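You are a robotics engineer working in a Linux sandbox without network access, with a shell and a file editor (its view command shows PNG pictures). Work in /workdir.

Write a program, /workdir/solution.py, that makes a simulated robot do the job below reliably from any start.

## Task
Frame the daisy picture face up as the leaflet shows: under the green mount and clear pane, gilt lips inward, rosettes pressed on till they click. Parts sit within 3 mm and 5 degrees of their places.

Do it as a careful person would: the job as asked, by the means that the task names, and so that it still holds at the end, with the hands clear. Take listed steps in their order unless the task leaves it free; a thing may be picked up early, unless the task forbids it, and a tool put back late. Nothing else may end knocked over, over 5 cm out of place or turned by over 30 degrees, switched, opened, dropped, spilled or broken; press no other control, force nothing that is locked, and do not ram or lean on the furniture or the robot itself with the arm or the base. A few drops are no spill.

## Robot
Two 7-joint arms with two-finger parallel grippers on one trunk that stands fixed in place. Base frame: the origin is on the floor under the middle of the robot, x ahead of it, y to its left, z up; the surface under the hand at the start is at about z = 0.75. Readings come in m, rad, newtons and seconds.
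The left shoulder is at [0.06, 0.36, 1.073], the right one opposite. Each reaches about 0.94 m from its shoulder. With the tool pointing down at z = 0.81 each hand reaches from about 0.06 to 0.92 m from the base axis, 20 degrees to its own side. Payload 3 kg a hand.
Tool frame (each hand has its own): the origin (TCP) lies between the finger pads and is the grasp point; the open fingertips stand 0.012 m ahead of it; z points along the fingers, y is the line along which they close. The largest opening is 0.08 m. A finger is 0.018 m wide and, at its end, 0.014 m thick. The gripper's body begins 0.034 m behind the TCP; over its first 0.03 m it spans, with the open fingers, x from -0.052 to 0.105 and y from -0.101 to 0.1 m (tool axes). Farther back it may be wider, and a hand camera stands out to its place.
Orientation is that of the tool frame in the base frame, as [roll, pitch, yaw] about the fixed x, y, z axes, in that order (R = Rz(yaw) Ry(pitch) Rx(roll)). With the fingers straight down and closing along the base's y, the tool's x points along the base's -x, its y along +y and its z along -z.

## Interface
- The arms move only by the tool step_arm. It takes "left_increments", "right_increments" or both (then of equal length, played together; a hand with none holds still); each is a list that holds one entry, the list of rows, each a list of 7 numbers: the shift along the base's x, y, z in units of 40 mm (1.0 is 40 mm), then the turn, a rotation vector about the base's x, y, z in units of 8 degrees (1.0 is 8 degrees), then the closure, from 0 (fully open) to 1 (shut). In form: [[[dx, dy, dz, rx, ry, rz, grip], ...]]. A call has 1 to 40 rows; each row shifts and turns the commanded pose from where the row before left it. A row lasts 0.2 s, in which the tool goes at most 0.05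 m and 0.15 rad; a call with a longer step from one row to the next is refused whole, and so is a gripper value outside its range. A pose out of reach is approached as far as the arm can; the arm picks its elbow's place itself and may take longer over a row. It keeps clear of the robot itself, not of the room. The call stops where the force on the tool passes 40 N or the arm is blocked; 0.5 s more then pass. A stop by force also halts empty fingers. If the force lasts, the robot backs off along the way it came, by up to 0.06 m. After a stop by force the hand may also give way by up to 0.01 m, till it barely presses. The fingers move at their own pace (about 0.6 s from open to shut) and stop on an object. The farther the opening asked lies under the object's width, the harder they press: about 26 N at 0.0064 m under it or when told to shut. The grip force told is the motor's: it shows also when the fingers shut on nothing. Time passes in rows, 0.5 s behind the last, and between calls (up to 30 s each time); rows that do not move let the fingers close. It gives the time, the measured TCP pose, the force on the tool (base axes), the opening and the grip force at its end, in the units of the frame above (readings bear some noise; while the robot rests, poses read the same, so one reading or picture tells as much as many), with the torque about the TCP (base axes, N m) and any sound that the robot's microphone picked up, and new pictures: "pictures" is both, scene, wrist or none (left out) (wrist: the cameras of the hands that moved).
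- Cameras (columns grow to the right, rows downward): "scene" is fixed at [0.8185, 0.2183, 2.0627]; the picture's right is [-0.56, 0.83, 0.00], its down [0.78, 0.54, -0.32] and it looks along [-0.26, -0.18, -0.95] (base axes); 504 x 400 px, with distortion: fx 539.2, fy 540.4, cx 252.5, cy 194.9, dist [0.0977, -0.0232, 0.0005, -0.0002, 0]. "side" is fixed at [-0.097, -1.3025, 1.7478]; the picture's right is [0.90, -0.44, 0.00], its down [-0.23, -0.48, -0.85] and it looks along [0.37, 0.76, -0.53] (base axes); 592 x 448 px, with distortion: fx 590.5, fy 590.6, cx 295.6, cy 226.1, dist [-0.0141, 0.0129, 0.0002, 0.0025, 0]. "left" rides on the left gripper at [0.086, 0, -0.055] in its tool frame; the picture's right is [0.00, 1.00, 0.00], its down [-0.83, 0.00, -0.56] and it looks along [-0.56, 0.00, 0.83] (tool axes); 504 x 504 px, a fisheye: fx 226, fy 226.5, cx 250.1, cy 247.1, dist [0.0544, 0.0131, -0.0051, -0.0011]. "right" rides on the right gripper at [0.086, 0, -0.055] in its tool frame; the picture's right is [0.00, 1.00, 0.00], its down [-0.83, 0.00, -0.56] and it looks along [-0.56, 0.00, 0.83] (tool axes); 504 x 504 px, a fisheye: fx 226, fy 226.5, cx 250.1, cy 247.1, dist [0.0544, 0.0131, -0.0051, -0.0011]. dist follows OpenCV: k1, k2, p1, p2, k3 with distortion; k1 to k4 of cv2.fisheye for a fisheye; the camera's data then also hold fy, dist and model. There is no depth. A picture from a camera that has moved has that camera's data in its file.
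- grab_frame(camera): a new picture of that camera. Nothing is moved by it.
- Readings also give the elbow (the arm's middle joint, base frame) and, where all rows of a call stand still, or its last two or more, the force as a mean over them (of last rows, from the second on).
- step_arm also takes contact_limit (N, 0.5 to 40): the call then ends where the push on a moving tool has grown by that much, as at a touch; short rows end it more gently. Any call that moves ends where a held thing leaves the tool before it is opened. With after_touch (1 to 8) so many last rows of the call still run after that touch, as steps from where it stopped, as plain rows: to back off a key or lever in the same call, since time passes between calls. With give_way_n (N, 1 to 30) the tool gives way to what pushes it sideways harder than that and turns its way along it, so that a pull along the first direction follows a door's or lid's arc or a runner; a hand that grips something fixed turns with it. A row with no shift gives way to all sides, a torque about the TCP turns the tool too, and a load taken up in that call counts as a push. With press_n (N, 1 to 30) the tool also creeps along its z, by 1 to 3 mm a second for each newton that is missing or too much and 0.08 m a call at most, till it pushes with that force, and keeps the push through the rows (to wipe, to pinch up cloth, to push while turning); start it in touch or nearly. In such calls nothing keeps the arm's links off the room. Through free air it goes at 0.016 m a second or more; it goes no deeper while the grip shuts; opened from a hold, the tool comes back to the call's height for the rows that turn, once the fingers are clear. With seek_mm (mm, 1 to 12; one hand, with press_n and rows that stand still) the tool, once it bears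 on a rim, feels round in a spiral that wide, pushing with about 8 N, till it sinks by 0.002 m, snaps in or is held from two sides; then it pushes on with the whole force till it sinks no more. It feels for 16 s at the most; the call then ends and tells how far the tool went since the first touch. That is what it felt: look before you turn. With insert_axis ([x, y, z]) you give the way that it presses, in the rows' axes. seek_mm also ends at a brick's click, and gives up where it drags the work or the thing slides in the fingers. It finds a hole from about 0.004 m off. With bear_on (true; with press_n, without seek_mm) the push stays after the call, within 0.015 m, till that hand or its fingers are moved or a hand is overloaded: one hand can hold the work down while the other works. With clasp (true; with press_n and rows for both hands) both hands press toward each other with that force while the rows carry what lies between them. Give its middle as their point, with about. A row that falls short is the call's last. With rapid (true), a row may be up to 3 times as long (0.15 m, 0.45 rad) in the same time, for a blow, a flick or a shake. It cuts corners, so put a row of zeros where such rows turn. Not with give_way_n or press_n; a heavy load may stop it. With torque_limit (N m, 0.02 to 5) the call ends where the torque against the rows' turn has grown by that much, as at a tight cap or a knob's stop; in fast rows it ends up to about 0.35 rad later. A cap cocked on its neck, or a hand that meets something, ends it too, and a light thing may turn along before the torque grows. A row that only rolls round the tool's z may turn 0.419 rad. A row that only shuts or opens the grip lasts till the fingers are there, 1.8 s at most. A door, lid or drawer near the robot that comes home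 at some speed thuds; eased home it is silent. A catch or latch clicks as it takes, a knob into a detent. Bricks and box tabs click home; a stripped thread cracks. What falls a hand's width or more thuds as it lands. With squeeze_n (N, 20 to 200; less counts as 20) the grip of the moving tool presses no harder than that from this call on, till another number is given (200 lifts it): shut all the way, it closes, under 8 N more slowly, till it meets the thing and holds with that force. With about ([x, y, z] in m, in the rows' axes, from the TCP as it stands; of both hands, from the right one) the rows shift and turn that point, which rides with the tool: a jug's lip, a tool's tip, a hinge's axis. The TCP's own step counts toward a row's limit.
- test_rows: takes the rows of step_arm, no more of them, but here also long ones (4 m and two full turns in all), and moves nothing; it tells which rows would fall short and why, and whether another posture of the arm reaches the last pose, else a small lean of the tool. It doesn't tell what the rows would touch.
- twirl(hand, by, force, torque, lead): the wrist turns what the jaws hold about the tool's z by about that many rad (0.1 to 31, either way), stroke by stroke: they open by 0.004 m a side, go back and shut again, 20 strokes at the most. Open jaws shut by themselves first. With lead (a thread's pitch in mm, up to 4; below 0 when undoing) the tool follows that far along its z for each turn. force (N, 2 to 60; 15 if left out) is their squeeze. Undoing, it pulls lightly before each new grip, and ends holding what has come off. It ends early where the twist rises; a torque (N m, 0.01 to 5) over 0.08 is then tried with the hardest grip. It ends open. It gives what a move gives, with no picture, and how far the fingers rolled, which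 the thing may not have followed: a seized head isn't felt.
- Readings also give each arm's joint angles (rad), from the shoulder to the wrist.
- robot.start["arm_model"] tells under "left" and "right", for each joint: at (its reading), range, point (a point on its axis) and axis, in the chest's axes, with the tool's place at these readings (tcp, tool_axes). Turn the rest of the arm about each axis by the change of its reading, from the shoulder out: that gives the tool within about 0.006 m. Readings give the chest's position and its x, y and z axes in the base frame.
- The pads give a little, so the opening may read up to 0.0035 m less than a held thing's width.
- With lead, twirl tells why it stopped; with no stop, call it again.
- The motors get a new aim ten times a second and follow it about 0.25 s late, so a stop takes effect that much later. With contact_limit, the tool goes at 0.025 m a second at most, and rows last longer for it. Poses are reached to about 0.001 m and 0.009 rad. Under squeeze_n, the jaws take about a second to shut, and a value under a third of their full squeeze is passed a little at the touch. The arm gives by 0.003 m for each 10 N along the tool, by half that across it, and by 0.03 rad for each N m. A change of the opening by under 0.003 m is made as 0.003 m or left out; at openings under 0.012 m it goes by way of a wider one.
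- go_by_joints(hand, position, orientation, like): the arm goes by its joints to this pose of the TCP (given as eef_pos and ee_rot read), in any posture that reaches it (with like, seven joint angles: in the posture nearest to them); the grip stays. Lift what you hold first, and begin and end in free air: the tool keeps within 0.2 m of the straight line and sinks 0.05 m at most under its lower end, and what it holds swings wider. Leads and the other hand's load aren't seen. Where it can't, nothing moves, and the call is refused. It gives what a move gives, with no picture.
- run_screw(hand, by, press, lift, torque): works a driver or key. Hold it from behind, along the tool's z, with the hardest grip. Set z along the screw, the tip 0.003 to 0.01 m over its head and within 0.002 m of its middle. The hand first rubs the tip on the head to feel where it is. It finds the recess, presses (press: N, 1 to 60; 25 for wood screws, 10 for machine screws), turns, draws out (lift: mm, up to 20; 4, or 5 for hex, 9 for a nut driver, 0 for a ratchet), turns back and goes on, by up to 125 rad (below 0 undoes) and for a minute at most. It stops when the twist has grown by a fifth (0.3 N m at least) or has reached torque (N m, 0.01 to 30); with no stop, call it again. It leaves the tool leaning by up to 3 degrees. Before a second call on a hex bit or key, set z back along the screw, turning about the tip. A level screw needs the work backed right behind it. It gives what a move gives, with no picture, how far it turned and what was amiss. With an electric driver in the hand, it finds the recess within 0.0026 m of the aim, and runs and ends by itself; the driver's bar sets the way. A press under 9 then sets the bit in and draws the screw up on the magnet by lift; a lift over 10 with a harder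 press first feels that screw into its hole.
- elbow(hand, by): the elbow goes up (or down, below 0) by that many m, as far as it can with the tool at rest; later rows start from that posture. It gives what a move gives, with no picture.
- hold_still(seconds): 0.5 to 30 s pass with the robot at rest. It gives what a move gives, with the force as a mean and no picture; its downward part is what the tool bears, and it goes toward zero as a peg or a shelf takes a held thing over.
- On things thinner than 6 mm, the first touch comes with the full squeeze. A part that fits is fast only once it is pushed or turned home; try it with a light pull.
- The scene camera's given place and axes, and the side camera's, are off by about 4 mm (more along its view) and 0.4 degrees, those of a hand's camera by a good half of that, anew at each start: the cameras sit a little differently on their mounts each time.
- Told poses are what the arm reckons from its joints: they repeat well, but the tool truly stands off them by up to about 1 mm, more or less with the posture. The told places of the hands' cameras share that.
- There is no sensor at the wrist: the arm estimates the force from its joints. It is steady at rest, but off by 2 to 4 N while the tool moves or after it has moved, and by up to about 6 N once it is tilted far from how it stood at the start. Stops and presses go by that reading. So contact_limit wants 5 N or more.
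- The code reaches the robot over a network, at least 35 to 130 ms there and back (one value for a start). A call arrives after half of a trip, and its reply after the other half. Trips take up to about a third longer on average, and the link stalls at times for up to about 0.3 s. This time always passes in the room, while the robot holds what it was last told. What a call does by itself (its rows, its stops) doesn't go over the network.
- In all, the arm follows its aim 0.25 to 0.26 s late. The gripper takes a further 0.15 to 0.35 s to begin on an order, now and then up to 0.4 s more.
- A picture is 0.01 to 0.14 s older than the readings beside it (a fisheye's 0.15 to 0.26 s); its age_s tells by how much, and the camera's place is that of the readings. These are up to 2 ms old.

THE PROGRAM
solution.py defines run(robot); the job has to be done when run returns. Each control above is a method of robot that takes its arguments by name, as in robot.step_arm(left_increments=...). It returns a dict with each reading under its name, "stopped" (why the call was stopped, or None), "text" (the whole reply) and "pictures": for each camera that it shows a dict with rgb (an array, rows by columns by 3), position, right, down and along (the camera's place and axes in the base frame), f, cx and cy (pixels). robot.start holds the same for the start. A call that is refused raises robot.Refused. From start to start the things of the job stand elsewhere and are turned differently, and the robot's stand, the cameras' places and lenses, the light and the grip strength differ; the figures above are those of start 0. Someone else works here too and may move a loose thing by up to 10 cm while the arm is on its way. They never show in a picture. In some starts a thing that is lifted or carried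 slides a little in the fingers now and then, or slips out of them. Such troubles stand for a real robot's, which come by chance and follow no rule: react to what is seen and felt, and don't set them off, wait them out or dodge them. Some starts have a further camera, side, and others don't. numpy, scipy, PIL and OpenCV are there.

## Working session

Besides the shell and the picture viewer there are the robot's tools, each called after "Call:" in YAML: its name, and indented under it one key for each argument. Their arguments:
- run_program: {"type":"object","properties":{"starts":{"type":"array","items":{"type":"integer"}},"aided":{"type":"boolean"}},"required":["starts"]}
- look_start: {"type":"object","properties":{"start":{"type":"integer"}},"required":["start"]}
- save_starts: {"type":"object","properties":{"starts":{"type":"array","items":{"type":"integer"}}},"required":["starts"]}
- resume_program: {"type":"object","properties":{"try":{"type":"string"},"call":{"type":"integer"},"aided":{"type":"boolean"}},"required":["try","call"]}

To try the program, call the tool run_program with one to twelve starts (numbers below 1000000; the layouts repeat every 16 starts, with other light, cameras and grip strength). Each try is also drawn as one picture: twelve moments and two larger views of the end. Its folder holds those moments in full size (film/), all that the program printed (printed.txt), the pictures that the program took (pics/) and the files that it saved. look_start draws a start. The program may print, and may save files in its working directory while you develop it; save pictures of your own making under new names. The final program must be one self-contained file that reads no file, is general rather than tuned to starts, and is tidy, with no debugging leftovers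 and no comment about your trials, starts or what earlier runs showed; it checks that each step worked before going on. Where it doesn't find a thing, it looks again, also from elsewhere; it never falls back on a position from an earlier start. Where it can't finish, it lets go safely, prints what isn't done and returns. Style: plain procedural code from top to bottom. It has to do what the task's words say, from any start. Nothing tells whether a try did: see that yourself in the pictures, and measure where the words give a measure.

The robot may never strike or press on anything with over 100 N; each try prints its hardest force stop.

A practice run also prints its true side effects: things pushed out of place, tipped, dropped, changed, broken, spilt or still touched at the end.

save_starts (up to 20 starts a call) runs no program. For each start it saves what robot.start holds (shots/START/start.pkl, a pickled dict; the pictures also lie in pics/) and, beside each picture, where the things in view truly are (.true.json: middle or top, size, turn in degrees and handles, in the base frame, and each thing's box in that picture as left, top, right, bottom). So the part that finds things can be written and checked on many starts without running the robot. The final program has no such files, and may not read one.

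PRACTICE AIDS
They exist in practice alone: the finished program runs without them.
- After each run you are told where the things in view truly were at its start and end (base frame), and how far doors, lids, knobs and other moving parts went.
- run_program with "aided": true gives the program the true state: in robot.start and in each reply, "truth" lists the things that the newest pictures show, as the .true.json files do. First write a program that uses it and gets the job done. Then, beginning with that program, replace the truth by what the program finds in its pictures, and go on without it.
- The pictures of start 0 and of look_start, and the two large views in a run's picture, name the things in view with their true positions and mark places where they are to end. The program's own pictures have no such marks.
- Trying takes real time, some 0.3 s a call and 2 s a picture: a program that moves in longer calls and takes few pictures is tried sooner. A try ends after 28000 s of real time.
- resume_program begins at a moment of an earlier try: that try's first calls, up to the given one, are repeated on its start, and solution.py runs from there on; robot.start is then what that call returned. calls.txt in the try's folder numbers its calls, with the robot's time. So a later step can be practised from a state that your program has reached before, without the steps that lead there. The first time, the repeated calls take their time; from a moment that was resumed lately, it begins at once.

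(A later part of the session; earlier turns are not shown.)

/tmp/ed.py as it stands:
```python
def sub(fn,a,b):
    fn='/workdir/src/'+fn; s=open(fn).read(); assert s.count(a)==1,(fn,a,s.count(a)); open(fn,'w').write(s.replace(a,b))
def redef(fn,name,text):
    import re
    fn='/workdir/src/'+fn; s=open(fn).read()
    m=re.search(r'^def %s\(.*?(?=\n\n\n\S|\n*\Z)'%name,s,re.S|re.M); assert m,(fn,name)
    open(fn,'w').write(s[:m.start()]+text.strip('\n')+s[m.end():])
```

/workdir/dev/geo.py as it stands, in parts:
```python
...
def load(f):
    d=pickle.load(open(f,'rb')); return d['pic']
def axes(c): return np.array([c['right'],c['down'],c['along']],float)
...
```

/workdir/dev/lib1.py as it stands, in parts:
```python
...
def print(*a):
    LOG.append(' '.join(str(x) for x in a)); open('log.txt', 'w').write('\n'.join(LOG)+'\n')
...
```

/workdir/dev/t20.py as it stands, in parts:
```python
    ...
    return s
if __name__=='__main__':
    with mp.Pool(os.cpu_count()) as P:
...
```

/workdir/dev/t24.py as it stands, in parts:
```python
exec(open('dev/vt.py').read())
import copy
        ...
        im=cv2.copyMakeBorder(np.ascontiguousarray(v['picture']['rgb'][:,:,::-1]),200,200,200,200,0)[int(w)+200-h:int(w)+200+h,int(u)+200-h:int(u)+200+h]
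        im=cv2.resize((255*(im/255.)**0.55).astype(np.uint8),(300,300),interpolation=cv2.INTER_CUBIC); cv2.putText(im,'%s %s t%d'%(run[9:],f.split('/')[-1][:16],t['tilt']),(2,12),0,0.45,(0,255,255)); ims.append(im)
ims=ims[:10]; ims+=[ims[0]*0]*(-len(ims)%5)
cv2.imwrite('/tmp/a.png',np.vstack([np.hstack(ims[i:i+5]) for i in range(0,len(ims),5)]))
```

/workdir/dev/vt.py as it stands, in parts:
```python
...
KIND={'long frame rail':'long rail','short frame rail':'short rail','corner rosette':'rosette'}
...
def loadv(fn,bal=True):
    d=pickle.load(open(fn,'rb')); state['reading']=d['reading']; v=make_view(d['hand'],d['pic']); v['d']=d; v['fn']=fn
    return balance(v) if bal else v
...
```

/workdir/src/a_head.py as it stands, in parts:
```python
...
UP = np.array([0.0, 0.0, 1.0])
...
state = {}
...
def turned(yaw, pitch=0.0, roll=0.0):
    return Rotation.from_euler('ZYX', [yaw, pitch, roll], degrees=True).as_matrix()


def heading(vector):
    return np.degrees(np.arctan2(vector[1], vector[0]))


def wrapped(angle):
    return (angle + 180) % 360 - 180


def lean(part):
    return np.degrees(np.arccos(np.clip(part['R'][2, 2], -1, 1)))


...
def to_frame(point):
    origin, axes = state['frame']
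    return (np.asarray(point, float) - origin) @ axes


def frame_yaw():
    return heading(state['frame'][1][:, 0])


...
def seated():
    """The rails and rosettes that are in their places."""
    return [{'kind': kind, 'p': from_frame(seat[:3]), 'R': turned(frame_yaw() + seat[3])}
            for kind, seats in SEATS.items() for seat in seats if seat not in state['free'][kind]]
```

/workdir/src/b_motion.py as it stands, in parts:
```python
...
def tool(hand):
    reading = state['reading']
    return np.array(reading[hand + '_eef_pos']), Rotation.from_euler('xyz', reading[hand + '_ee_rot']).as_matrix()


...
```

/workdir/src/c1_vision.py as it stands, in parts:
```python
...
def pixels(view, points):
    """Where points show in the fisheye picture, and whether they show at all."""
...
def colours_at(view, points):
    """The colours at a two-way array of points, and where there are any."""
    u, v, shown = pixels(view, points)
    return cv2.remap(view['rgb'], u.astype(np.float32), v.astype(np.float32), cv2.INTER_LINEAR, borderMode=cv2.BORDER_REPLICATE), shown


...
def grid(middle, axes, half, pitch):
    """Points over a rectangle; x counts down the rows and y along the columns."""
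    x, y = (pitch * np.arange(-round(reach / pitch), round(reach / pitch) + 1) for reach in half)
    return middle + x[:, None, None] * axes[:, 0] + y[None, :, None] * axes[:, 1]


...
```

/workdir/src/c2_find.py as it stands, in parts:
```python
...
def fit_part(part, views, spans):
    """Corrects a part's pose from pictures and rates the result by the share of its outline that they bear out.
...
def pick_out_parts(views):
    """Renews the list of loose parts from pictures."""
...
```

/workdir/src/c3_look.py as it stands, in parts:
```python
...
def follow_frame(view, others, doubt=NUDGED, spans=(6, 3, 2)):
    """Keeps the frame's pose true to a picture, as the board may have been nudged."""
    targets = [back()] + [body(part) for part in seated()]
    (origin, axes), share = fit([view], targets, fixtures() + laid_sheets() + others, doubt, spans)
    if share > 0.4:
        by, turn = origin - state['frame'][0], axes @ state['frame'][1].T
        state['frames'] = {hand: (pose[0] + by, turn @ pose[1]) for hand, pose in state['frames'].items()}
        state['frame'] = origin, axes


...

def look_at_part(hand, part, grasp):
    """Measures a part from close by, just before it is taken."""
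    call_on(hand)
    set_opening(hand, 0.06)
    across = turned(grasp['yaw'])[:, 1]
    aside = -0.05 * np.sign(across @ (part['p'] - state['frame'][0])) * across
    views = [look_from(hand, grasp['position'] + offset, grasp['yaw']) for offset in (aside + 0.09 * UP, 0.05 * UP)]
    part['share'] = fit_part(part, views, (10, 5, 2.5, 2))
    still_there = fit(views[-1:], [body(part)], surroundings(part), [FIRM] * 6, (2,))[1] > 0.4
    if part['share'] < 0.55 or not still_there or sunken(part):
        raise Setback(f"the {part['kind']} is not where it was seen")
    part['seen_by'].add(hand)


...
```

```bash
cd /workdir && cat > dev/t30.py <<'E'
# t30.py RUN...: surveys against truth (only those with something odd unless -a)
exec(open('dev/vt.py').read())
import copy
def note(*a): pass
def mm(x): return np.round(np.asarray(x)*1000).astype(int).tolist()
def groups(run,name):
    out=[];last=-9
    for f in sorted(glob.glob('runs/%s/*_%s.pkl'%(run,name))):
        n=int(f.split('/')[-1][:3])
        if n!=last+1: out.append([])
        out[-1].append(f); last=n
    return out
def load_group(fs):
    vs=[]
    for f in fs:
        state.update(copy.deepcopy(pickle.load(open(f,'rb'))['state'])); vs.append(loadv(f))
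    return vs
def truths(vs):
    T={}
    for v in vs:
        for t in v['d']['truth'] or []:
            if t['name'] in KIND: T[(t['name'],*t['centre'])]=t
    T=[dict(t,kind=KIND[t['name']],p=np.array(t['centre'])) for t in T.values()]
    return [t for t in T if not any(s['kind']==t['kind'] and np.linalg.norm(s['p']-t['p'])<0.004 for s in seated())]
def report(T,parts):
    bad=[]; used=[]
    for t in T:
        c=[p for p in parts if p['kind']==t['kind'] and np.linalg.norm(p['p']-t['p'])<0.012]
        s='%s %s yaw %d tilt %d'%(t['kind'],mm(to_frame(t['p'])),t['yaw'],t['tilt'])
        if not c: bad.append('MISSED '+s); continue
        p=c[0]; used.append(id(p))
        dy=0 if t['kind']=='rosette' else wrapped(heading(p['R'][:,0])-t['yaw'])
        dl=lean(p)-t['tilt']
        if t['kind']=='rosette' and t['tilt']>90: dl=min(abs(dl),abs(lean(p)-180+t['tilt']))
        if abs(dy)>4 or abs(dl)>10 or np.linalg.norm(p['p']-t['p'])>0.0045: bad.append('WRONG %s: off %s dyaw %.0f lean %.0f sh %.2f'%(s,mm(p['p']-t['p']),dy,lean(p),p['share']))
        elif t['tilt']>20 or p['share']<0.65: bad.append('ok %s sh %.2f'%(s,p['share']))
    bad+=['FALSE %s %s yaw %.0f lean %.0f sh %.2f'%(p['kind'],mm(to_frame(p['p'])),heading(p['R'][:,0]),lean(p),p['share']) for p in parts if id(p) not in used]
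    return bad
if __name__=='__main__' and 't30' in sys.argv[0]:
  for run in sys.argv[1:]:
    seen=set()
    run,*only=run.split(':')
    for fs in groups(run,'survey'):
        if only and str(int(fs[0].split('/')[-1][:3])) not in only: continue
        vs=load_group(fs[:5]); T=truths(vs)
        key=tuple(sorted((*np.round(t['p'],2),t['tilt']//10) for t in T))
        if key in seen: continue
        seen.add(key); t0=time.time()
        pick_out_parts(vs)
        print(run,fs[0].split('/')[-1][:3],len(fs),'%.0fs'%(time.time()-t0),*['\n     '+b for b in report(T,state['loose'])],flush=True)
E
export OMP_NUM_THREADS=1; (python3 dev/t30.py 044_start{0,1,2} > /tmp/o1 2>&1 &  python3 dev/t30.py 044_start{3,4,5,6,7} > /tmp/o2 2>&1; wait); cat /tmp/o1 /tmp/o2
```

```text
044_start0 017 5 6s 
     WRONG long rail [53, -234, 1] yaw -90 tilt 0: off [1, -1, 0] dyaw -180 lean 0 sh 0.99 
     WRONG long rail [-109, -326, 1] yaw 176 tilt 0: off [1, -1, 0] dyaw 180 lean 0 sh 0.99 
     WRONG short rail [-64, -189, 1] yaw -100 tilt 0: off [0, -1, 0] dyaw -180 lean 0 sh 0.96 
     WRONG short rail [-112, -233, 1] yaw -90 tilt 0: off [0, -1, 0] dyaw -180 lean 0 sh 0.97 
     ok rosette [-180, 127, -5] yaw -108 tilt 38 sh 0.95 
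     ok rosette [-179, -33, -4] yaw 142 tilt 40 sh 0.99
044_start0 026 5 6s 
     WRONG long rail [69, 1, 7] yaw -90 tilt 0: off [1, -2, -3] dyaw -180 lean 0 sh 0.90 
     WRONG long rail [-109, -326, 1] yaw 176 tilt 0: off [1, -1, 0] dyaw 180 lean 0 sh 0.99 
     WRONG short rail [-64, -189, 1] yaw -100 tilt 0: off [0, -1, 0] dyaw -180 lean 0 sh 0.95 
     WRONG short rail [-112, -233, 1] yaw -90 tilt 0: off [0, -1, 0] dyaw -180 lean 0 sh 0.98 
     ok rosette [-180, 127, -5] yaw -108 tilt 38 sh 0.95 
     ok rosette [-180, -33, -4] yaw 142 tilt 40 sh 1.00
044_start0 038 5 4s 
     WRONG long rail [24, -80, 14] yaw -134 tilt 9: off [0, -1, 0] dyaw -180 lean 0 sh 0.80 
     WRONG short rail [-64, -189, 1] yaw -100 tilt 0: off [0, -1, 0] dyaw -180 lean 0 sh 0.96 
     WRONG short rail [-112, -233, 1] yaw -90 tilt 0: off [0, -1, 0] dyaw -180 lean 0 sh 0.98 
     ok rosette [-180, 127, -5] yaw -108 tilt 38 sh 0.95 
     ok rosette [-180, -33, -4] yaw 142 tilt 39 sh 1.00
044_start0 050 5 4s 
     WRONG short rail [-35, -145, 6] yaw -133 tilt 4: off [0, 0, -1] dyaw -179 lean 6 sh 0.69 
     WRONG short rail [-112, -233, 1] yaw -90 tilt 0: off [0, -1, 0] dyaw -180 lean 0 sh 0.97 
     ok rosette [-180, 127, -5] yaw -108 tilt 38 sh 0.95 
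     ok rosette [-179, -33, -4] yaw 142 tilt 39 sh 0.96
044_start0 062 5 4s 
     WRONG short rail [-59, -89, 21] yaw -60 tilt 0: off [1, -1, 0] dyaw 180 lean 0 sh 0.84 
     ok rosette [-179, 127, -5] yaw -108 tilt 37 sh 0.95 
     ok rosette [-179, -33, -4] yaw 143 tilt 39 sh 1.00
044_start0 074 5 6s 
     ok rosette [-179, 127, -5] yaw -108 tilt 37 sh 0.95 
     ok rosette [-178, -33, -4] yaw 143 tilt 39 sh 0.98
044_start0 088 5 5s 
     ok rosette [-179, 127, -6] yaw -108 tilt 37 sh 0.95
044_start0 098 11 6s 
     ok rosette [-180, 127, -5] yaw -108 tilt 37 sh 0.95 
     WRONG rosette [-70, -88, 21] yaw 93 tilt 0: off [-3, -1, 10] dyaw 0 lean 0 sh 0.67
044_start0 118 5 4s
044_start0 130 5 5s 
     MISSED short rail [-1, 89, 8] yaw 0 tilt 0 
     MISSED rosette [-71, 90, 21] yaw -113 tilt 0 
     WRONG rosette [-70, -85, 21] yaw 93 tilt 0: off [0, -1, -4] dyaw 0 lean 46 sh 0.75
044_start0 142 5 9s 
     MISSED long rail [66, 9, 5] yaw -90 tilt 0 
     MISSED long rail [-67, 10, 5] yaw 90 tilt 0 
     MISSED short rail [0, -44, 5] yaw -180 tilt 0 
     MISSED short rail [0, 63, 5] yaw 0 tilt 0 
     MISSED rosette [-66, 64, 13] yaw -113 tilt 0 
     MISSED rosette [-68, -44, 13] yaw 93 tilt 0
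044_start0 152 5 11s 
     MISSED long rail [66, 10, 5] yaw -90 tilt 0 
     MISSED long rail [-67, 10, 5] yaw 90 tilt 0 
     MISSED short rail [0, -44, 5] yaw -180 tilt 0 
     MISSED short rail [0, 63, 5] yaw 0 tilt 0 
     MISSED rosette [-64, -30, 16] yaw 77 tilt 25 
     MISSED rosette [-68, -44, 13] yaw 93 tilt 0
044_start0 164 5 19s 
     MISSED long rail [76, 19, 9] yaw -83 tilt 0 
     MISSED long rail [-56, 10, 9] yaw 97 tilt 0 
     MISSED short rail [19, -40, 9] yaw -173 tilt 0 
     MISSED short rail [0, 67, 9] yaw 7 tilt 0 
     MISSED rosette [-66, 64, 18] yaw -112 tilt 0 
     MISSED rosette [-43, -29, 20] yaw 84 tilt 23 
     WRONG rosette [85, -35, 17] yaw 26 tilt 0: off [1, -2, -1] dyaw 0 lean 12 sh 0.79 
     ok rosette [-48, -44, 17] yaw 99 tilt 0 sh 0.54
044_start0 173 5 16s 
     MISSED long rail [76, 19, 8] yaw -83 tilt 3 
     MISSED long rail [-56, 10, 11] yaw 96 tilt 3 
     MISSED short rail [19, -40, 7] yaw -173 tilt 3 
     MISSED short rail [1, 67, 11] yaw 7 tilt 3 
     MISSED rosette [-65, 63, 21] yaw -113 tilt 3 
     MISSED rosette [-43, -29, 20] yaw 85 tilt 19 
     MISSED rosette [-47, -45, 17] yaw 99 tilt 3 
     FALSE rosette [89, -12, 0] yaw 0 lean 39 sh 0.72
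044_start1 017 5 5s 
     WRONG long rail [123, -249, 0] yaw 171 tilt 0: off [0, 1, 1] dyaw -180 lean 0 sh 0.98 
     WRONG long rail [20, -139, 0] yaw 4 tilt 0: off [-1, 1, 1] dyaw 180 lean 0 sh 0.87 
     WRONG short rail [-56, -235, 0] yaw -90 tilt 0: off [-1, 1, 1] dyaw -180 lean 0 sh 0.98 
     WRONG short rail [-145, -214, 0] yaw 125 tilt 0: off [0, 1, 1] dyaw -180 lean 0 sh 0.96 
     ok rosette [-176, 49, -4] yaw -85 tilt 45 sh 0.99
044_start1 026 5 5s 
     WRONG long rail [30, -80, 14] yaw -123 tilt 41: off [-1, 0, -1] dyaw 180 lean 30 sh 0.72 
     WRONG long rail [19, -139, 0] yaw 4 tilt 0: off [-1, 1, 1] dyaw 180 lean 0 sh 0.79 
     WRONG short rail [-56, -235, 0] yaw -90 tilt 0: off [0, 1, 1] dyaw 180 lean 0 sh 0.96 
     WRONG short rail [-145, -213, 0] yaw 125 tilt 0: off [0, 1, 1] dyaw -180 lean 0 sh 0.95 
     ok rosette [-176, 50, -4] yaw -85 tilt 45 sh 1.00
044_start1 038 5 5s 
     WRONG long rail [17, -66, 13] yaw -148 tilt 42: off [-1, 1, 0] dyaw -180 lean 46 sh 0.80 
     WRONG short rail [-56, -236, 0] yaw -90 tilt 0: off [-1, 1, 1] dyaw -180 lean 0 sh 0.96 
     WRONG short rail [-145, -214, 0] yaw 125 tilt 0: off [0, 0, 1] dyaw -180 lean 0 sh 0.96 
     ok rosette [-176, 49, -4] yaw -85 tilt 44 sh 1.00
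044_start1 047 5 5s 
     WRONG long rail [7, -152, 1] yaw 179 tilt 43: off [0, 0, 0] dyaw -179 lean 45 sh 0.74 
     WRONG short rail [-55, -235, 0] yaw -90 tilt 0: off [0, 1, 1] dyaw -180 lean 0 sh 0.93 
     WRONG short rail [-144, -214, 0] yaw 125 tilt 0: off [0, 1, 1] dyaw -180 lean 0 sh 0.95 
     ok rosette [-176, 49, -4] yaw -85 tilt 44 sh 1.00
044_start1 058 5 5s 
     WRONG long rail [8, -166, 0] yaw 178 tilt 0: off [0, 0, 1] dyaw 180 lean 0 sh 0.98 
     WRONG short rail [-56, -235, 0] yaw -90 tilt 0: off [0, 1, 1] dyaw -180 lean 0 sh 0.95 
     WRONG short rail [-145, -214, 0] yaw 125 tilt 0: off [-1, 1, 1] dyaw -180 lean 0 sh 0.93 
     ok rosette [-176, 49, -4] yaw -85 tilt 44 sh 1.00
044_start1 070 5 4s 
     WRONG short rail [-31, -171, 0] yaw -124 tilt 0: off [0, 0, 1] dyaw -180 lean 0 sh 0.98 
     WRONG short rail [-144, -215, 0] yaw 125 tilt 0: off [0, 0, 1] dyaw -180 lean 0 sh 0.95 
     ok rosette [-177, 48, -4] yaw -85 tilt 44 sh 1.00
044_start1 082 5 5s 
     WRONG short rail [-63, -38, 20] yaw 43 tilt 0: off [-1, 0, 1] dyaw -180 lean 0 sh 0.85 
     ok rosette [-176, 49, -4] yaw -85 tilt 44 sh 1.00
044_start1 094 5 3s 
     ok rosette [-176, 48, -4] yaw -85 tilt 44 sh 1.00
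044_start1 106 5 3s 
     ok rosette [-127, 83, 0] yaw 98 tilt 180 sh 0.90 
     ok rosette [-177, 47, -4] yaw -83 tilt 41 sh 1.00
044_start1 118 5 3s 
     ok rosette [-128, 83, -1] yaw 99 tilt 180 sh 0.90 
     ok rosette [-175, 47, -5] yaw -83 tilt 39 sh 1.00
044_start1 130 5 7s 
     MISSED long rail [54, 5, 5] yaw -90 tilt 0 
     MISSED long rail [-44, 4, 5] yaw 90 tilt 0 
     MISSED short rail [6, -65, 5] yaw 180 tilt 0 
     MISSED short rail [5, 75, 5] yaw 0 tilt 0 
     WRONG rosette [-87, 69, -1] yaw 100 tilt 180: off [-1, 1, 4] dyaw 0 lean 0 sh 0.85 
     ok rosette [-122, 41, -4] yaw -82 tilt 38 sh 0.84 
     MISSED rosette [-44, -66, 18] yaw -131 tilt 0
044_start1 142 5 10s 
     MISSED long rail [53, 4, 5] yaw -90 tilt 0 
     MISSED long rail [-44, 3, 5] yaw 90 tilt 0 
     MISSED short rail [5, -66, 5] yaw -180 tilt 0 
     MISSED short rail [4, 74, 5] yaw 0 tilt 0 
     ok rosette [-27, 53, 11] yaw 106 tilt 168 sh 0.55 
     ok rosette [-122, 41, -4] yaw -82 tilt 38 sh 0.84 
     MISSED rosette [-45, -67, 18] yaw -131 tilt 0
044_start1 153 5 14s 
     MISSED long rail [53, 4, 5] yaw -90 tilt 0 
     MISSED long rail [-44, 3, 5] yaw 90 tilt 0 
     MISSED short rail [5, -66, 5] yaw -180 tilt 0 
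     MISSED short rail [4, 74, 5] yaw 0 tilt 0 
     WRONG rosette [-14, 46, 10] yaw 109 tilt 180: off [-1, 1, 5] dyaw 0 lean 7 sh 0.78 
     ok rosette [-122, 41, -4] yaw -81 tilt 37 sh 0.85 
     MISSED rosette [-44, -67, 18] yaw -131 tilt 0
044_start1 167 11 11s 
     MISSED long rail [53, 4, 5] yaw -90 tilt 0 
     MISSED long rail [-44, 3, 5] yaw 90 tilt 0 
     MISSED short rail [5, -66, 5] yaw -180 tilt 0 
     MISSED short rail [4, 74, 5] yaw 0 tilt 0 
     MISSED rosette [-14, 46, 10] yaw 109 tilt 180 
     MISSED rosette [-35, 56, 27] yaw -69 tilt 4 
     MISSED rosette [-35, 57, 17] yaw -158 tilt 0 
     MISSED rosette [-44, -67, 18] yaw -131 tilt 0
044_start2 017 5 6s 
     WRONG long rail [132, -275, 0] yaw 10 tilt 0: off [2, -1, 1] dyaw -180 lean 0 sh 0.86 
     WRONG long rail [-1, -234, 0] yaw -90 tilt 0: off [1, -1, 1] dyaw 180 lean 0 sh 0.84 
     WRONG short rail [-56, -234, 0] yaw -90 tilt 0: off [2, -1, 1] dyaw 180 lean 0 sh 0.97 
     WRONG short rail [-127, -293, 0] yaw -69 tilt 0: off [2, 0, 1] dyaw 179 lean 0 sh 0.96
044_start2 026 11 6s 
     WRONG long rail [132, -275, 0] yaw 10 tilt 0: off [2, -1, 1] dyaw -180 lean 0 sh 0.84 
     MISSED long rail [-2, -185, 0] yaw -92 tilt 0 
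     WRONG short rail [-56, -234, 0] yaw -90 tilt 0: off [1, -1, 1] dyaw 180 lean 0 sh 0.96 
     WRONG short rail [-127, -293, 0] yaw -69 tilt 0: off [1, -1, 1] dyaw 179 lean 0 sh 0.97
044_start2 043 11 5s 
     MISSED long rail [-3, -185, 0] yaw -91 tilt 0 
     WRONG short rail [-59, -233, 0] yaw -90 tilt 0: off [2, -1, 1] dyaw 180 lean 0 sh 0.94 
     WRONG short rail [-130, -291, 0] yaw -69 tilt 0: off [2, -1, 1] dyaw 180 lean 0 sh 0.96
044_start2 078 5 6s 
     WRONG long rail [68, 1, 6] yaw -89 tilt 0: off [4, 0, -2] dyaw 180 lean 0 sh 0.60 
     MISSED short rail [-59, -233, 0] yaw -90 tilt 0 
     WRONG short rail [-130, -291, 0] yaw -69 tilt 0: off [2, -1, 1] dyaw 180 lean 0 sh 0.97 
     FALSE short rail [36, 247, 1] yaw 85 lean 0 sh 0.96
044_start2 105 5 5s 
     WRONG short rail [-35, -178, 0] yaw -113 tilt 0: off [2, 0, 0] dyaw 180 lean 0 sh 0.77 
     WRONG short rail [-128, -293, 0] yaw -69 tilt 0: off [2, -1, 1] dyaw 180 lean 0 sh 0.94
044_start2 117 5 4s 
     WRONG short rail [-99, -230, 0] yaw -70 tilt 0: off [2, -1, 1] dyaw 180 lean 0 sh 0.96
044_start2 129 5 4s 
     WRONG rosette [-130, -89, -1] yaw -85 tilt 180: off [2, 0, 5] dyaw 0 lean 0 sh 0.73
044_start2 155 5 5s 
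     MISSED long rail [-75, 2, 6] yaw 90 tilt 0 
     MISSED long rail [71, 1, 6] yaw -90 tilt 0 
     MISSED short rail [-2, -93, 6] yaw 180 tilt 0 
     MISSED short rail [0, 95, 6] yaw 0 tilt 0 
     WRONG rosette [-137, -93, -1] yaw -77 tilt 180: off [2, 0, 5] dyaw 0 lean 0 sh 0.74
044_start3 017 5 6s 
     WRONG long rail [102, -308, 0] yaw 20 tilt 0: off [1, 1, 1] dyaw 180 lean 0 sh 0.96 
     WRONG long rail [-1, -234, 0] yaw -90 tilt 0: off [0, 0, 1] dyaw 180 lean 0 sh 0.97 
     WRONG short rail [-69, -222, 0] yaw -124 tilt 0: off [0, 0, 1] dyaw 180 lean 0 sh 0.96 
     WRONG short rail [-165, -278, 0] yaw 107 tilt 0: off [0, 0, 1] dyaw -180 lean 0 sh 0.91 
     ok rosette [-179, -184, -6] yaw -151 tilt 40 sh 0.98
044_start3 026 11 6s 
     WRONG long rail [102, -308, 0] yaw 20 tilt 0: off [1, 0, 1] dyaw -180 lean 0 sh 0.96 
     MISSED long rail [102, 0, 0] yaw -91 tilt 180 
     WRONG short rail [-69, -221, 0] yaw -124 tilt 0: off [0, 0, 1] dyaw 180 lean 0 sh 0.98 
     WRONG short rail [-165, -277, 0] yaw 107 tilt 0: off [0, 1, 1] dyaw -180 lean 0 sh 0.90 
     ok rosette [-179, -183, -6] yaw -151 tilt 40 sh 0.97
044_start3 042 11 6s 
     MISSED long rail [103, -1, 0] yaw -91 tilt 180 
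     WRONG short rail [-69, -221, 0] yaw -124 tilt 0: off [0, 0, 1] dyaw 180 lean 0 sh 0.98 
     WRONG short rail [-166, -277, 0] yaw 107 tilt 0: off [0, 0, 1] dyaw -180 lean 0 sh 0.89 
     ok rosette [-179, -183, -6] yaw -152 tilt 40 sh 0.98
044_start4 017 5 6s 
     WRONG long rail [67, -261, 0] yaw 94 tilt 0: off [0, 0, 1] dyaw 180 lean 0 sh 0.97 
     WRONG long rail [-13, -261, 0] yaw 88 tilt 0: off [1, 0, 1] dyaw -180 lean 0 sh 0.93 
     WRONG short rail [-63, -217, 0] yaw -77 tilt 0: off [0, 0, 1] dyaw 180 lean 0 sh 0.98 
     WRONG short rail [-112, -233, 0] yaw -90 tilt 0: off [0, -1, 1] dyaw -180 lean 0 sh 0.98 
     ok rosette [-178, -41, -5] yaw 106 tilt 48 sh 0.99
044_start4 026 11 6s 
     MISSED long rail [31, -201, 1] yaw 94 tilt 43 
     WRONG long rail [-12, -261, 0] yaw 88 tilt 0: off [0, 0, 1] dyaw -180 lean 0 sh 0.92 
     WRONG short rail [-63, -216, 0] yaw -77 tilt 0: off [0, -1, 1] dyaw 180 lean 0 sh 0.96 
     WRONG short rail [-112, -233, 0] yaw -90 tilt 0: off [0, -1, 1] dyaw -180 lean 0 sh 0.98 
     ok rosette [-178, -41, -5] yaw 106 tilt 48 sh 1.00
044_start4 042 11 5s 
     MISSED long rail [32, -202, 1] yaw 94 tilt 43 
     WRONG short rail [-63, -217, 0] yaw -77 tilt 0: off [0, -1, 1] dyaw 180 lean 0 sh 0.97 
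     WRONG short rail [-112, -234, 0] yaw -90 tilt 0: off [1, 0, 1] dyaw -180 lean 0 sh 0.98 
     ok rosette [-178, -42, -5] yaw 106 tilt 48 sh 1.00
044_start5 017 5 6s 
     WRONG long rail [69, -208, 0] yaw -104 tilt 0: off [-1, 0, 1] dyaw 180 lean 0 sh 0.99 
     WRONG long rail [4, -306, 0] yaw -83 tilt 0: off [-1, 0, 1] dyaw -180 lean 0 sh 0.92 
     WRONG short rail [-56, -313, 0] yaw 100 tilt 0: off [-1, 0, 1] dyaw 180 lean 0 sh 0.99 
     WRONG short rail [-128, -279, 0] yaw -116 tilt 0: off [-1, 0, 1] dyaw -180 lean 0 sh 1.00 
     ok rosette [-175, -120, -4] yaw -2 tilt 45 sh 0.98
044_start5 026 5 6s 
     WRONG long rail [69, -209, 0] yaw -104 tilt 0: off [-1, 0, 1] dyaw 180 lean 0 sh 1.00 
     WRONG long rail [12, -252, 0] yaw -86 tilt 0: off [-1, -1, 1] dyaw 180 lean 0 sh 0.98 
     WRONG short rail [-56, -314, 0] yaw 100 tilt 0: off [-1, 0, 1] dyaw 180 lean 0 sh 1.00 
     WRONG short rail [-128, -279, 0] yaw -116 tilt 0: off [-1, 0, 1] dyaw -180 lean 0 sh 1.00 
     ok rosette [-175, -120, -4] yaw -2 tilt 45 sh 0.98
044_start5 035 5 6s 
     WRONG long rail [69, -208, 0] yaw -104 tilt 0: off [-1, 0, 1] dyaw 180 lean 0 sh 0.99 
     WRONG long rail [16, -148, 8] yaw -92 tilt 12: off [-1, 0, -1] dyaw 180 lean 10 sh 0.80 
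     WRONG short rail [-56, -314, 0] yaw 100 tilt 0: off [-1, 0, 1] dyaw 180 lean 0 sh 1.00 
     WRONG short rail [-128, -279, 0] yaw -116 tilt 0: off [-1, 0, 1] dyaw -180 lean 0 sh 1.00 
     ok rosette [-175, -120, -4] yaw -2 tilt 45 sh 0.99
044_start5 047 5 6s 
     WRONG long rail [18, -146, 7] yaw -116 tilt 5: off [-1, 0, -1] dyaw -180 lean 5 sh 0.81 
     WRONG short rail [-57, -314, 0] yaw 100 tilt 0: off [-1, 0, 1] dyaw 180 lean 0 sh 1.00 
     WRONG short rail [-129, -278, 0] yaw -116 tilt 0: off [-1, 0, 1] dyaw -180 lean 0 sh 0.99 
     ok rosette [-175, -119, -4] yaw -2 tilt 45 sh 0.97
044_start5 061 11 6s 
     MISSED short rail [-17, -148, 1] yaw 169 tilt 43 
     WRONG short rail [-128, -278, 0] yaw -116 tilt 0: off [-1, 0, 1] dyaw -180 lean 0 sh 1.00 
     ok rosette [-175, -119, -4] yaw -2 tilt 45 sh 0.98
044_start5 079 5 4s 
     WRONG short rail [-13, -152, 11] yaw -112 tilt 39: off [-1, 2, -1] dyaw -180 lean 25 sh 0.70 
     ok rosette [-174, -120, -4] yaw -2 tilt 45 sh 0.96
044_start5 088 5 5s 
     WRONG short rail [-8, -160, 4] yaw -119 tilt 176: off [0, 0, -3] dyaw -1 lean 0 sh 0.60 
     ok rosette [-174, -120, -4] yaw -2 tilt 45 sh 0.99
044_start5 098 5 4s 
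     WRONG short rail [1, 90, 14] yaw -180 tilt 180: off [-1, 1, -1] dyaw 0 lean 20 sh 0.78 
     ok rosette [-175, -121, -4] yaw -2 tilt 45 sh 0.97
044_start5 112 5 4s 
     WRONG short rail [0, 85, 14] yaw 180 tilt 173: off [0, 2, -2] dyaw -0 lean 26 sh 0.83 
     ok rosette [-174, -120, -4] yaw -2 tilt 44 sh 0.98
044_start5 128 5 4s 
     MISSED short rail [72, 148, 0] yaw 0 tilt 180 
     ok rosette [-178, -119, -4] yaw -3 tilt 45 sh 0.95 
     FALSE short rail [33, 247, -2] yaw 87 lean 0 sh 0.82
044_start5 148 2 3s 
     MISSED long rail [88, 1, 4] yaw -90 tilt 0 
     MISSED long rail [-115, 2, 4] yaw 91 tilt 0 
     MISSED short rail [92, 144, 0] yaw 0 tilt 180 
     MISSED short rail [-14, -84, 4] yaw -179 tilt 0 
     WRONG rosette [30, 347, -9] yaw 25 tilt 0: off [-6, -4, 7] dyaw 0 lean 0 sh 0.90 
     ok rosette [-277, -113, -3] yaw -3 tilt 45 sh 0.85 
     MISSED rosette [-182, -106, -1] yaw 90 tilt 0 
     MISSED rosette [-118, -162, -1] yaw 162 tilt 0 
     FALSE short rail [90, -38, 3] yaw 90 lean 0 sh 0.74
044_start6 017 5 5s 
     WRONG long rail [111, -311, 0] yaw 76 tilt 0: off [0, 1, 1] dyaw -180 lean 0 sh 0.92 
     WRONG long rail [-2, -235, 0] yaw -90 tilt 0: off [0, 1, 1] dyaw -180 lean 0 sh 0.89 
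     WRONG short rail [-57, -235, 0] yaw -90 tilt 0: off [1, 1, -1] dyaw -180 lean 0 sh 0.85 
     WRONG short rail [-112, -235, 0] yaw -90 tilt 0: off [0, 1, 1] dyaw -180 lean 0 sh 0.99
044_start6 026 5 5s 
     WRONG long rail [112, -312, 0] yaw 77 tilt 0: off [1, 1, 1] dyaw -179 lean 0 sh 0.93 
     WRONG long rail [72, -252, 0] yaw -81 tilt 0: off [1, 0, 1] dyaw -179 lean 0 sh 0.92 
     WRONG short rail [-57, -235, 0] yaw -90 tilt 0: off [0, 1, 1] dyaw -180 lean 0 sh 0.87 
     WRONG short rail [-112, -235, 0] yaw -90 tilt 0: off [1, 1, 1] dyaw -180 lean 0 sh 0.98
044_start6 037 5 5s 
     WRONG long rail [112, -312, 0] yaw 77 tilt 0: off [0, 1, 1] dyaw -180 lean 0 sh 0.92 
     WRONG long rail [16, -87, 12] yaw -91 tilt 9: off [0, 1, 0] dyaw -179 lean 10 sh 0.79 
     WRONG short rail [-57, -235, 0] yaw -90 tilt 0: off [1, 1, -1] dyaw -180 lean 0 sh 0.85 
     WRONG short rail [-112, -235, 0] yaw -90 tilt 0: off [0, 1, 1] dyaw -180 lean 0 sh 0.96
044_start6 049 5 5s 
     WRONG long rail [66, 0, 11] yaw -88 tilt 6: off [1, 0, -1] dyaw 177 lean 0 sh 0.80 
     WRONG short rail [-58, -235, 0] yaw -90 tilt 0: off [0, 1, 1] dyaw -180 lean 0 sh 0.89 
     WRONG short rail [-113, -234, 0] yaw -90 tilt 0: off [0, 1, 1] dyaw -180 lean 0 sh 0.97
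044_start6 065 5 5s 
     WRONG short rail [-56, -235, 0] yaw -90 tilt 0: off [0, 1, 1] dyaw -180 lean 0 sh 0.89 
     WRONG short rail [-112, -235, 0] yaw -90 tilt 0: off [0, 1, 1] dyaw -180 lean 0 sh 0.96
044_start6 077 5 4s 
     MISSED short rail [-93, -154, 1] yaw -87 tilt 43 
     FALSE short rail [33, 243, 14] yaw 85 lean 8 sh 0.76
044_start6 185 5 4s 
     MISSED long rail [-78, -2, 6] yaw 91 tilt 0 
     MISSED long rail [71, -3, 6] yaw -90 tilt 0 
     MISSED short rail [-4, -100, 6] yaw -179 tilt 0 
     MISSED short rail [-104, -171, 1] yaw -87 tilt 43 
     FALSE short rail [31, 278, 17] yaw 92 lean 3 sh 0.58
044_start7 017 5 5s 
     WRONG long rail [110, -280, 0] yaw 95 tilt 0: off [-1, 0, 1] dyaw 180 lean 0 sh 0.91 
     WRONG long rail [0, -234, 0] yaw -90 tilt 0: off [-1, 0, 1] dyaw -180 lean 0 sh 0.95 
     WRONG short rail [-55, -234, 0] yaw -90 tilt 0: off [-1, 0, 1] dyaw 180 lean 0 sh 0.89 
     WRONG short rail [-149, -239, 0] yaw 123 tilt 0: off [-1, 1, 1] dyaw 179 lean 0 sh 0.91 
     ok rosette [-177, 61, -5] yaw -90 tilt 41 sh 1.00
044_start7 026 5 5s 
     WRONG long rail [111, -280, 0] yaw 95 tilt 0: off [-1, 0, 1] dyaw 180 lean 0 sh 0.93 
     WRONG long rail [26, 1, 12] yaw -90 tilt 0: off [0, 0, -1] dyaw -180 lean 0 sh 0.84 
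     WRONG short rail [-54, -235, 0] yaw -90 tilt 0: off [-1, 0, 1] dyaw 180 lean 0 sh 0.91 
     WRONG short rail [-148, -240, 0] yaw 123 tilt 0: off [-1, 0, 1] dyaw 179 lean 0 sh 0.92 
     ok rosette [-176, 60, -5] yaw -90 tilt 41 sh 1.00
044_start7 040 5 5s 
     WRONG long rail [18, -277, 0] yaw 95 tilt 0: off [-1, 0, 1] dyaw 180 lean 0 sh 0.90 
     WRONG short rail [-53, -235, 0] yaw -90 tilt 0: off [-1, 0, 1] dyaw -180 lean 0 sh 0.89 
     WRONG short rail [-147, -240, 0] yaw 123 tilt 0: off [-1, 0, 1] dyaw 179 lean 0 sh 0.92 
     ok rosette [-176, 59, -5] yaw -90 tilt 41 sh 1.00
044_start7 052 5 4s 
     WRONG short rail [-56, -235, 0] yaw -90 tilt 0: off [-1, 0, 1] dyaw 180 lean 0 sh 0.94 
     WRONG short rail [-149, -240, 0] yaw 123 tilt 0: off [-1, 0, 1] dyaw 179 lean 0 sh 0.96 
     ok rosette [-176, 61, -5] yaw -90 tilt 41 sh 1.00
044_start7 064 5 3s 
     WRONG short rail [-107, -77, 0] yaw 83 tilt 0: off [0, 0, 1] dyaw 180 lean 0 sh 0.93 
     ok rosette [-176, 60, -5] yaw -90 tilt 41 sh 1.00
044_start7 076 5 3s 
     ok rosette [-175, 61, -5] yaw -90 tilt 41 sh 1.00
044_start7 088 5 3s 
     ok rosette [-176, 60, -5] yaw -90 tilt 40 sh 1.00
044_start7 100 5 2s 
     ok rosette [-176, 60, -4] yaw -91 tilt 40 sh 0.99
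044_start7 112 5 2s
```

```bash
cd /workdir && python3 - <<'E'
exec(open('/tmp/ed.py').read())
sub('c3_look.py',"by, turn = origin - state['frame'][0], axes @ state['frame'][1].T","by, turn = origin - state['frame'][0], turned(heading(axes[:, 0]) - frame_yaw())")
s=open('dev/t30.py').read()
s=s.replace("wrapped(heading(p['R'][:,0])-t['yaw'])","wrapped(heading(p['R'][:,0])-t['yaw']+180)")
s=s.replace("elif t['tilt']>20 or","elif t['tilt']>(20 if 'rail' in s else 60) or")
s=s.replace("        vs=load_group(fs[:5]); T=truths(vs)\n","        vs=load_group(fs[:5]); T=truths(vs)\n        if abs(np.linalg.det(state['frame'][1])-1)>2e-3: break\n")
s=s.replace("        print(run,fs[0]","        if report(T,state['loose']): print(run,fs[0]")
open('dev/t30.py','w').write(s)
E
cat > dev/t31.py <<'E'
# crops of rosettes in close looks: upside-down and upright
exec(open('dev/t30.py').read().split("if __name__")[0])
rows=[[],[]]
for run in ('044_start1','044_start2','044_start7','044_start0'):
    n=[0,0]
    for fs in groups(run,'look_at_part'):
        for f in fs[:2]:
            d=pickle.load(open(f,'rb'))
            if abs(np.linalg.det(d['state']['frame'][1])-1)>2e-3 or d['state']['free']['short rail']: continue
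            state.update(copy.deepcopy(d['state'])); v=loadv(f); P=tool(v['hand'])[0]
            T=[t for t in d['truth'] if 'rosette' in t['name']]
            t=min(T,key=lambda t:np.linalg.norm((t['centre']-P)[:2])); k=int(t['tilt']>90)
            if n[k]>=(4 if k else 2): continue
            n[k]+=1
            pts=grid(np.array(t['centre'])+0.004*UP,np.eye(3),(0.022,0.022),0.00022)
            u,w,_=pixels(v,pts); im=cv2.remap(np.ascontiguousarray(v['picture']['rgb'][:,:,::-1]),u.astype(np.float32),w.astype(np.float32),cv2.INTER_CUBIC)
            cv2.putText(im,'%s %s t%d'%(run[9:],f.split('/')[-1][:3],t['tilt']),(2,12),0,0.45,(0,0,255)); rows[k].append(im)
n=max(map(len,rows))
cv2.imwrite('/tmp/a.png',np.vstack([np.hstack(r+[r[0]*0]*(n-len(r))) for r in rows]))
E
python3 dev/t31.py
```

```text
(no output)
```

View /tmp/a.png

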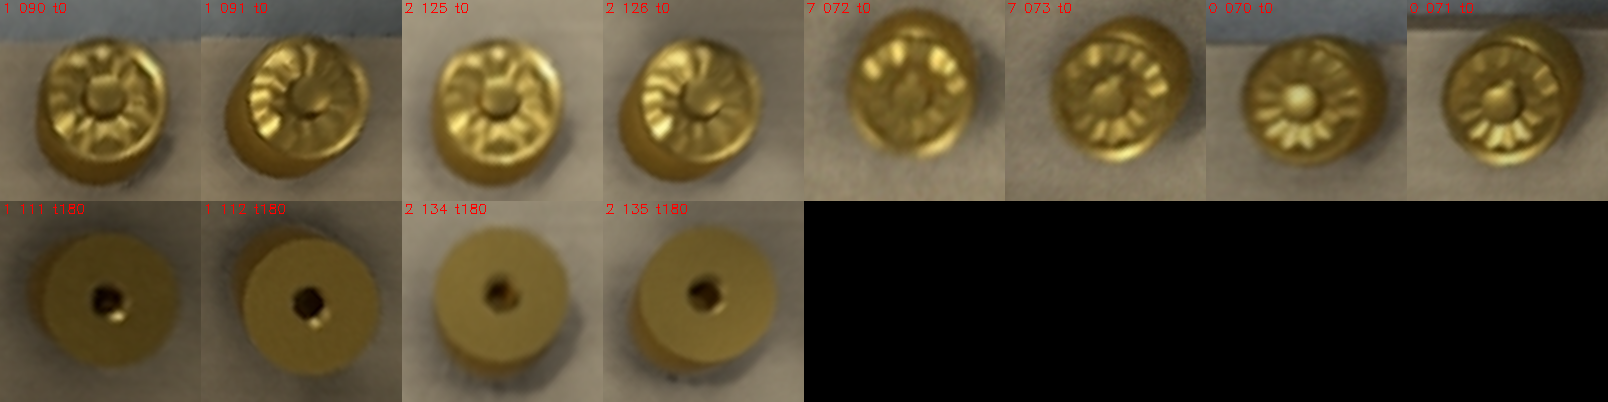

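```bash
cd /workdir && cat > dev/t32.py <<'E'
exec(open('dev/t30.py').read().split("if __name__")[0])
def cues(view,part):
    rings=np.array([[r*turned(a)[:,0]+0.0033*UP for a in range(0,360,6)] for r in (0.0005,0.001,0.0015,0.007,0.008,0.009)])
    col,_=colours_at(view,part['p']+rings@part['R'].T); L=np.log(col[...,:2].mean(-1))
    hole,petals=L[:3],L[3:].mean(0)
    return np.median(petals)-np.mean(hole), np.abs(petals-np.roll(petals,2)).mean()
out=[]
for run in sys.argv[1:]:
    for fs in groups(run,'look_at_part'):
      for i in range(0,len(fs),2):
        d=pickle.load(open(fs[i],'rb'))
        if abs(np.linalg.det(d['state']['frame'][1])-1)>2e-3 or d['state']['free']['short rail']: continue
        vs=load_group(fs[i:i+2]); P=tool(vs[-1]['hand'])[0]
        part=min(state['loose'],key=lambda p:np.linalg.norm((p['p']-P)[:2]))
        sh=fit_part(part,vs,(10,5,2.5,2))
        c=np.array([cues(v,part) for v in vs])
        out.append((c.mean(0),run,fs[i][-21:-18],lean(part),sh,c))
for c,run,n,l,sh,cc in sorted(out,key=lambda o:o[0][1])[:12]+sorted(out,key=lambda o:-o[0][0])[:6]: print(run,n,'lean %.0f sh %.2f'%(l,sh),np.round(c,3),np.round(cc.ravel(),3))
print(len(out))
E
export OMP_NUM_THREADS=1; (python3 dev/t32.py 044_start{0,1,2,7} 043_start{119,120,121,123} > /tmp/o1 2>&1 &  python3 dev/t32.py 043_start{124..131} > /tmp/o2 2>&1; wait); cat /tmp/o1 /tmp/o2; grep -n "turned(heading(axes\[:, 0\]) - frame_yaw())" src/c3_look.py
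```

```text
044_start1 /11 lean 0 sh 0.81 [1.103 0.006] [0.911 0.008 1.295 0.004]
044_start2 /13 lean 0 sh 0.86 [0.973 0.006] [0.906 0.005 1.04  0.008]
044_start2 /13 lean 0 sh 0.85 [1.057 0.008] [0.973 0.007 1.141 0.009]
044_start0 /11 lean 0 sh 0.90 [-0.026  0.066] [-0.047  0.054 -0.004  0.078]
043_start119 /03 lean 0 sh 1.00 [0.071 0.066] [0.098 0.055 0.045 0.078]
043_start121 /04 lean 0 sh 1.00 [-0.067  0.069] [-0.102  0.062 -0.032  0.077]
044_start7 /08 lean 0 sh 1.00 [0.068 0.071] [0.028 0.069 0.109 0.073]
044_start0 /11 lean 0 sh 0.98 [-0.007  0.073] [-0.107  0.056  0.094  0.09 ]
043_start123 /04 lean 0 sh 0.99 [-0.143  0.075] [-0.131  0.06  -0.155  0.091]
043_start123 /04 lean 0 sh 1.00 [-0.22   0.076] [-0.239  0.059 -0.201  0.092]
044_start0 /08 lean 0 sh 0.80 [-0.035  0.079] [-0.004  0.073 -0.065  0.085]
043_start120 /04 lean 0 sh 1.00 [-0.114  0.08 ] [-0.176  0.063 -0.052  0.098]
044_start1 /11 lean 0 sh 0.81 [1.103 0.006] [0.911 0.008 1.295 0.004]
044_start2 /13 lean 0 sh 0.85 [1.057 0.008] [0.973 0.007 1.141 0.009]
044_start2 /13 lean 0 sh 0.86 [0.973 0.006] [0.906 0.005 1.04  0.008]
043_start123 /04 lean 0 sh 0.96 [0.276 0.094] [0.264 0.083 0.289 0.104]
044_start1 /09 lean 0 sh 1.00 [0.201 0.114] [0.248 0.094 0.154 0.133]
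044_start2 /12 lean 0 sh 0.97 [0.2   0.102] [0.294 0.076 0.105 0.129]
43
043_start124 /04 lean 0 sh 1.00 [0.062 0.058] [0.066 0.047 0.058 0.069]
043_start124 /03 lean 0 sh 1.00 [-0.25   0.068] [-0.283  0.05  -0.216  0.085]
043_start126 /04 lean 0 sh 0.97 [0.057 0.073] [0.092 0.071 0.022 0.075]
043_start124 /04 lean 0 sh 1.00 [0.025 0.073] [0.027 0.068 0.024 0.079]
043_start127 /03 lean 0 sh 1.00 [-0.029  0.075] [-0.111  0.06   0.054  0.091]
043_start124 /04 lean 44 sh 0.91 [-0.309  0.079] [-0.214  0.079 -0.405  0.078]
043_start128 /04 lean 0 sh 0.99 [0.012 0.081] [ 0.032  0.067 -0.009  0.096]
043_start127 /04 lean 0 sh 1.00 [0.02  0.082] [0.02  0.076 0.019 0.088]
043_start129 /03 lean 0 sh 1.00 [0.22  0.083] [0.289 0.064 0.151 0.102]
043_start124 /05 lean 0 sh 1.00 [0.016 0.085] [0.007 0.074 0.026 0.097]
043_start128 /04 lean 37 sh 0.90 [0.144 0.086] [-0.032  0.083  0.321  0.089]
043_start126 /03 lean 0 sh 0.99 [-0.134  0.088] [-0.156  0.072 -0.113  0.104]
043_start129 /03 lean 0 sh 1.00 [0.22  0.083] [0.289 0.064 0.151 0.102]
043_start128 /04 lean 38 sh 0.89 [0.191 0.089] [0.004 0.079 0.379 0.1  ]
043_start130 /04 lean 0 sh 0.98 [0.166 0.098] [0.265 0.077 0.067 0.118]
043_start128 /04 lean 37 sh 0.90 [0.144 0.086] [-0.032  0.083  0.321  0.089]
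043_start131 /04 lean 38 sh 0.95 [0.104 0.106] [ 0.239  0.106 -0.031  0.105]
043_start129 /04 lean 0 sh 1.00 [0.095 0.116] [ 0.259  0.084 -0.069  0.149]
41
54:        by, turn = origin - state['frame'][0], turned(heading(axes[:, 0]) - frame_yaw())
```

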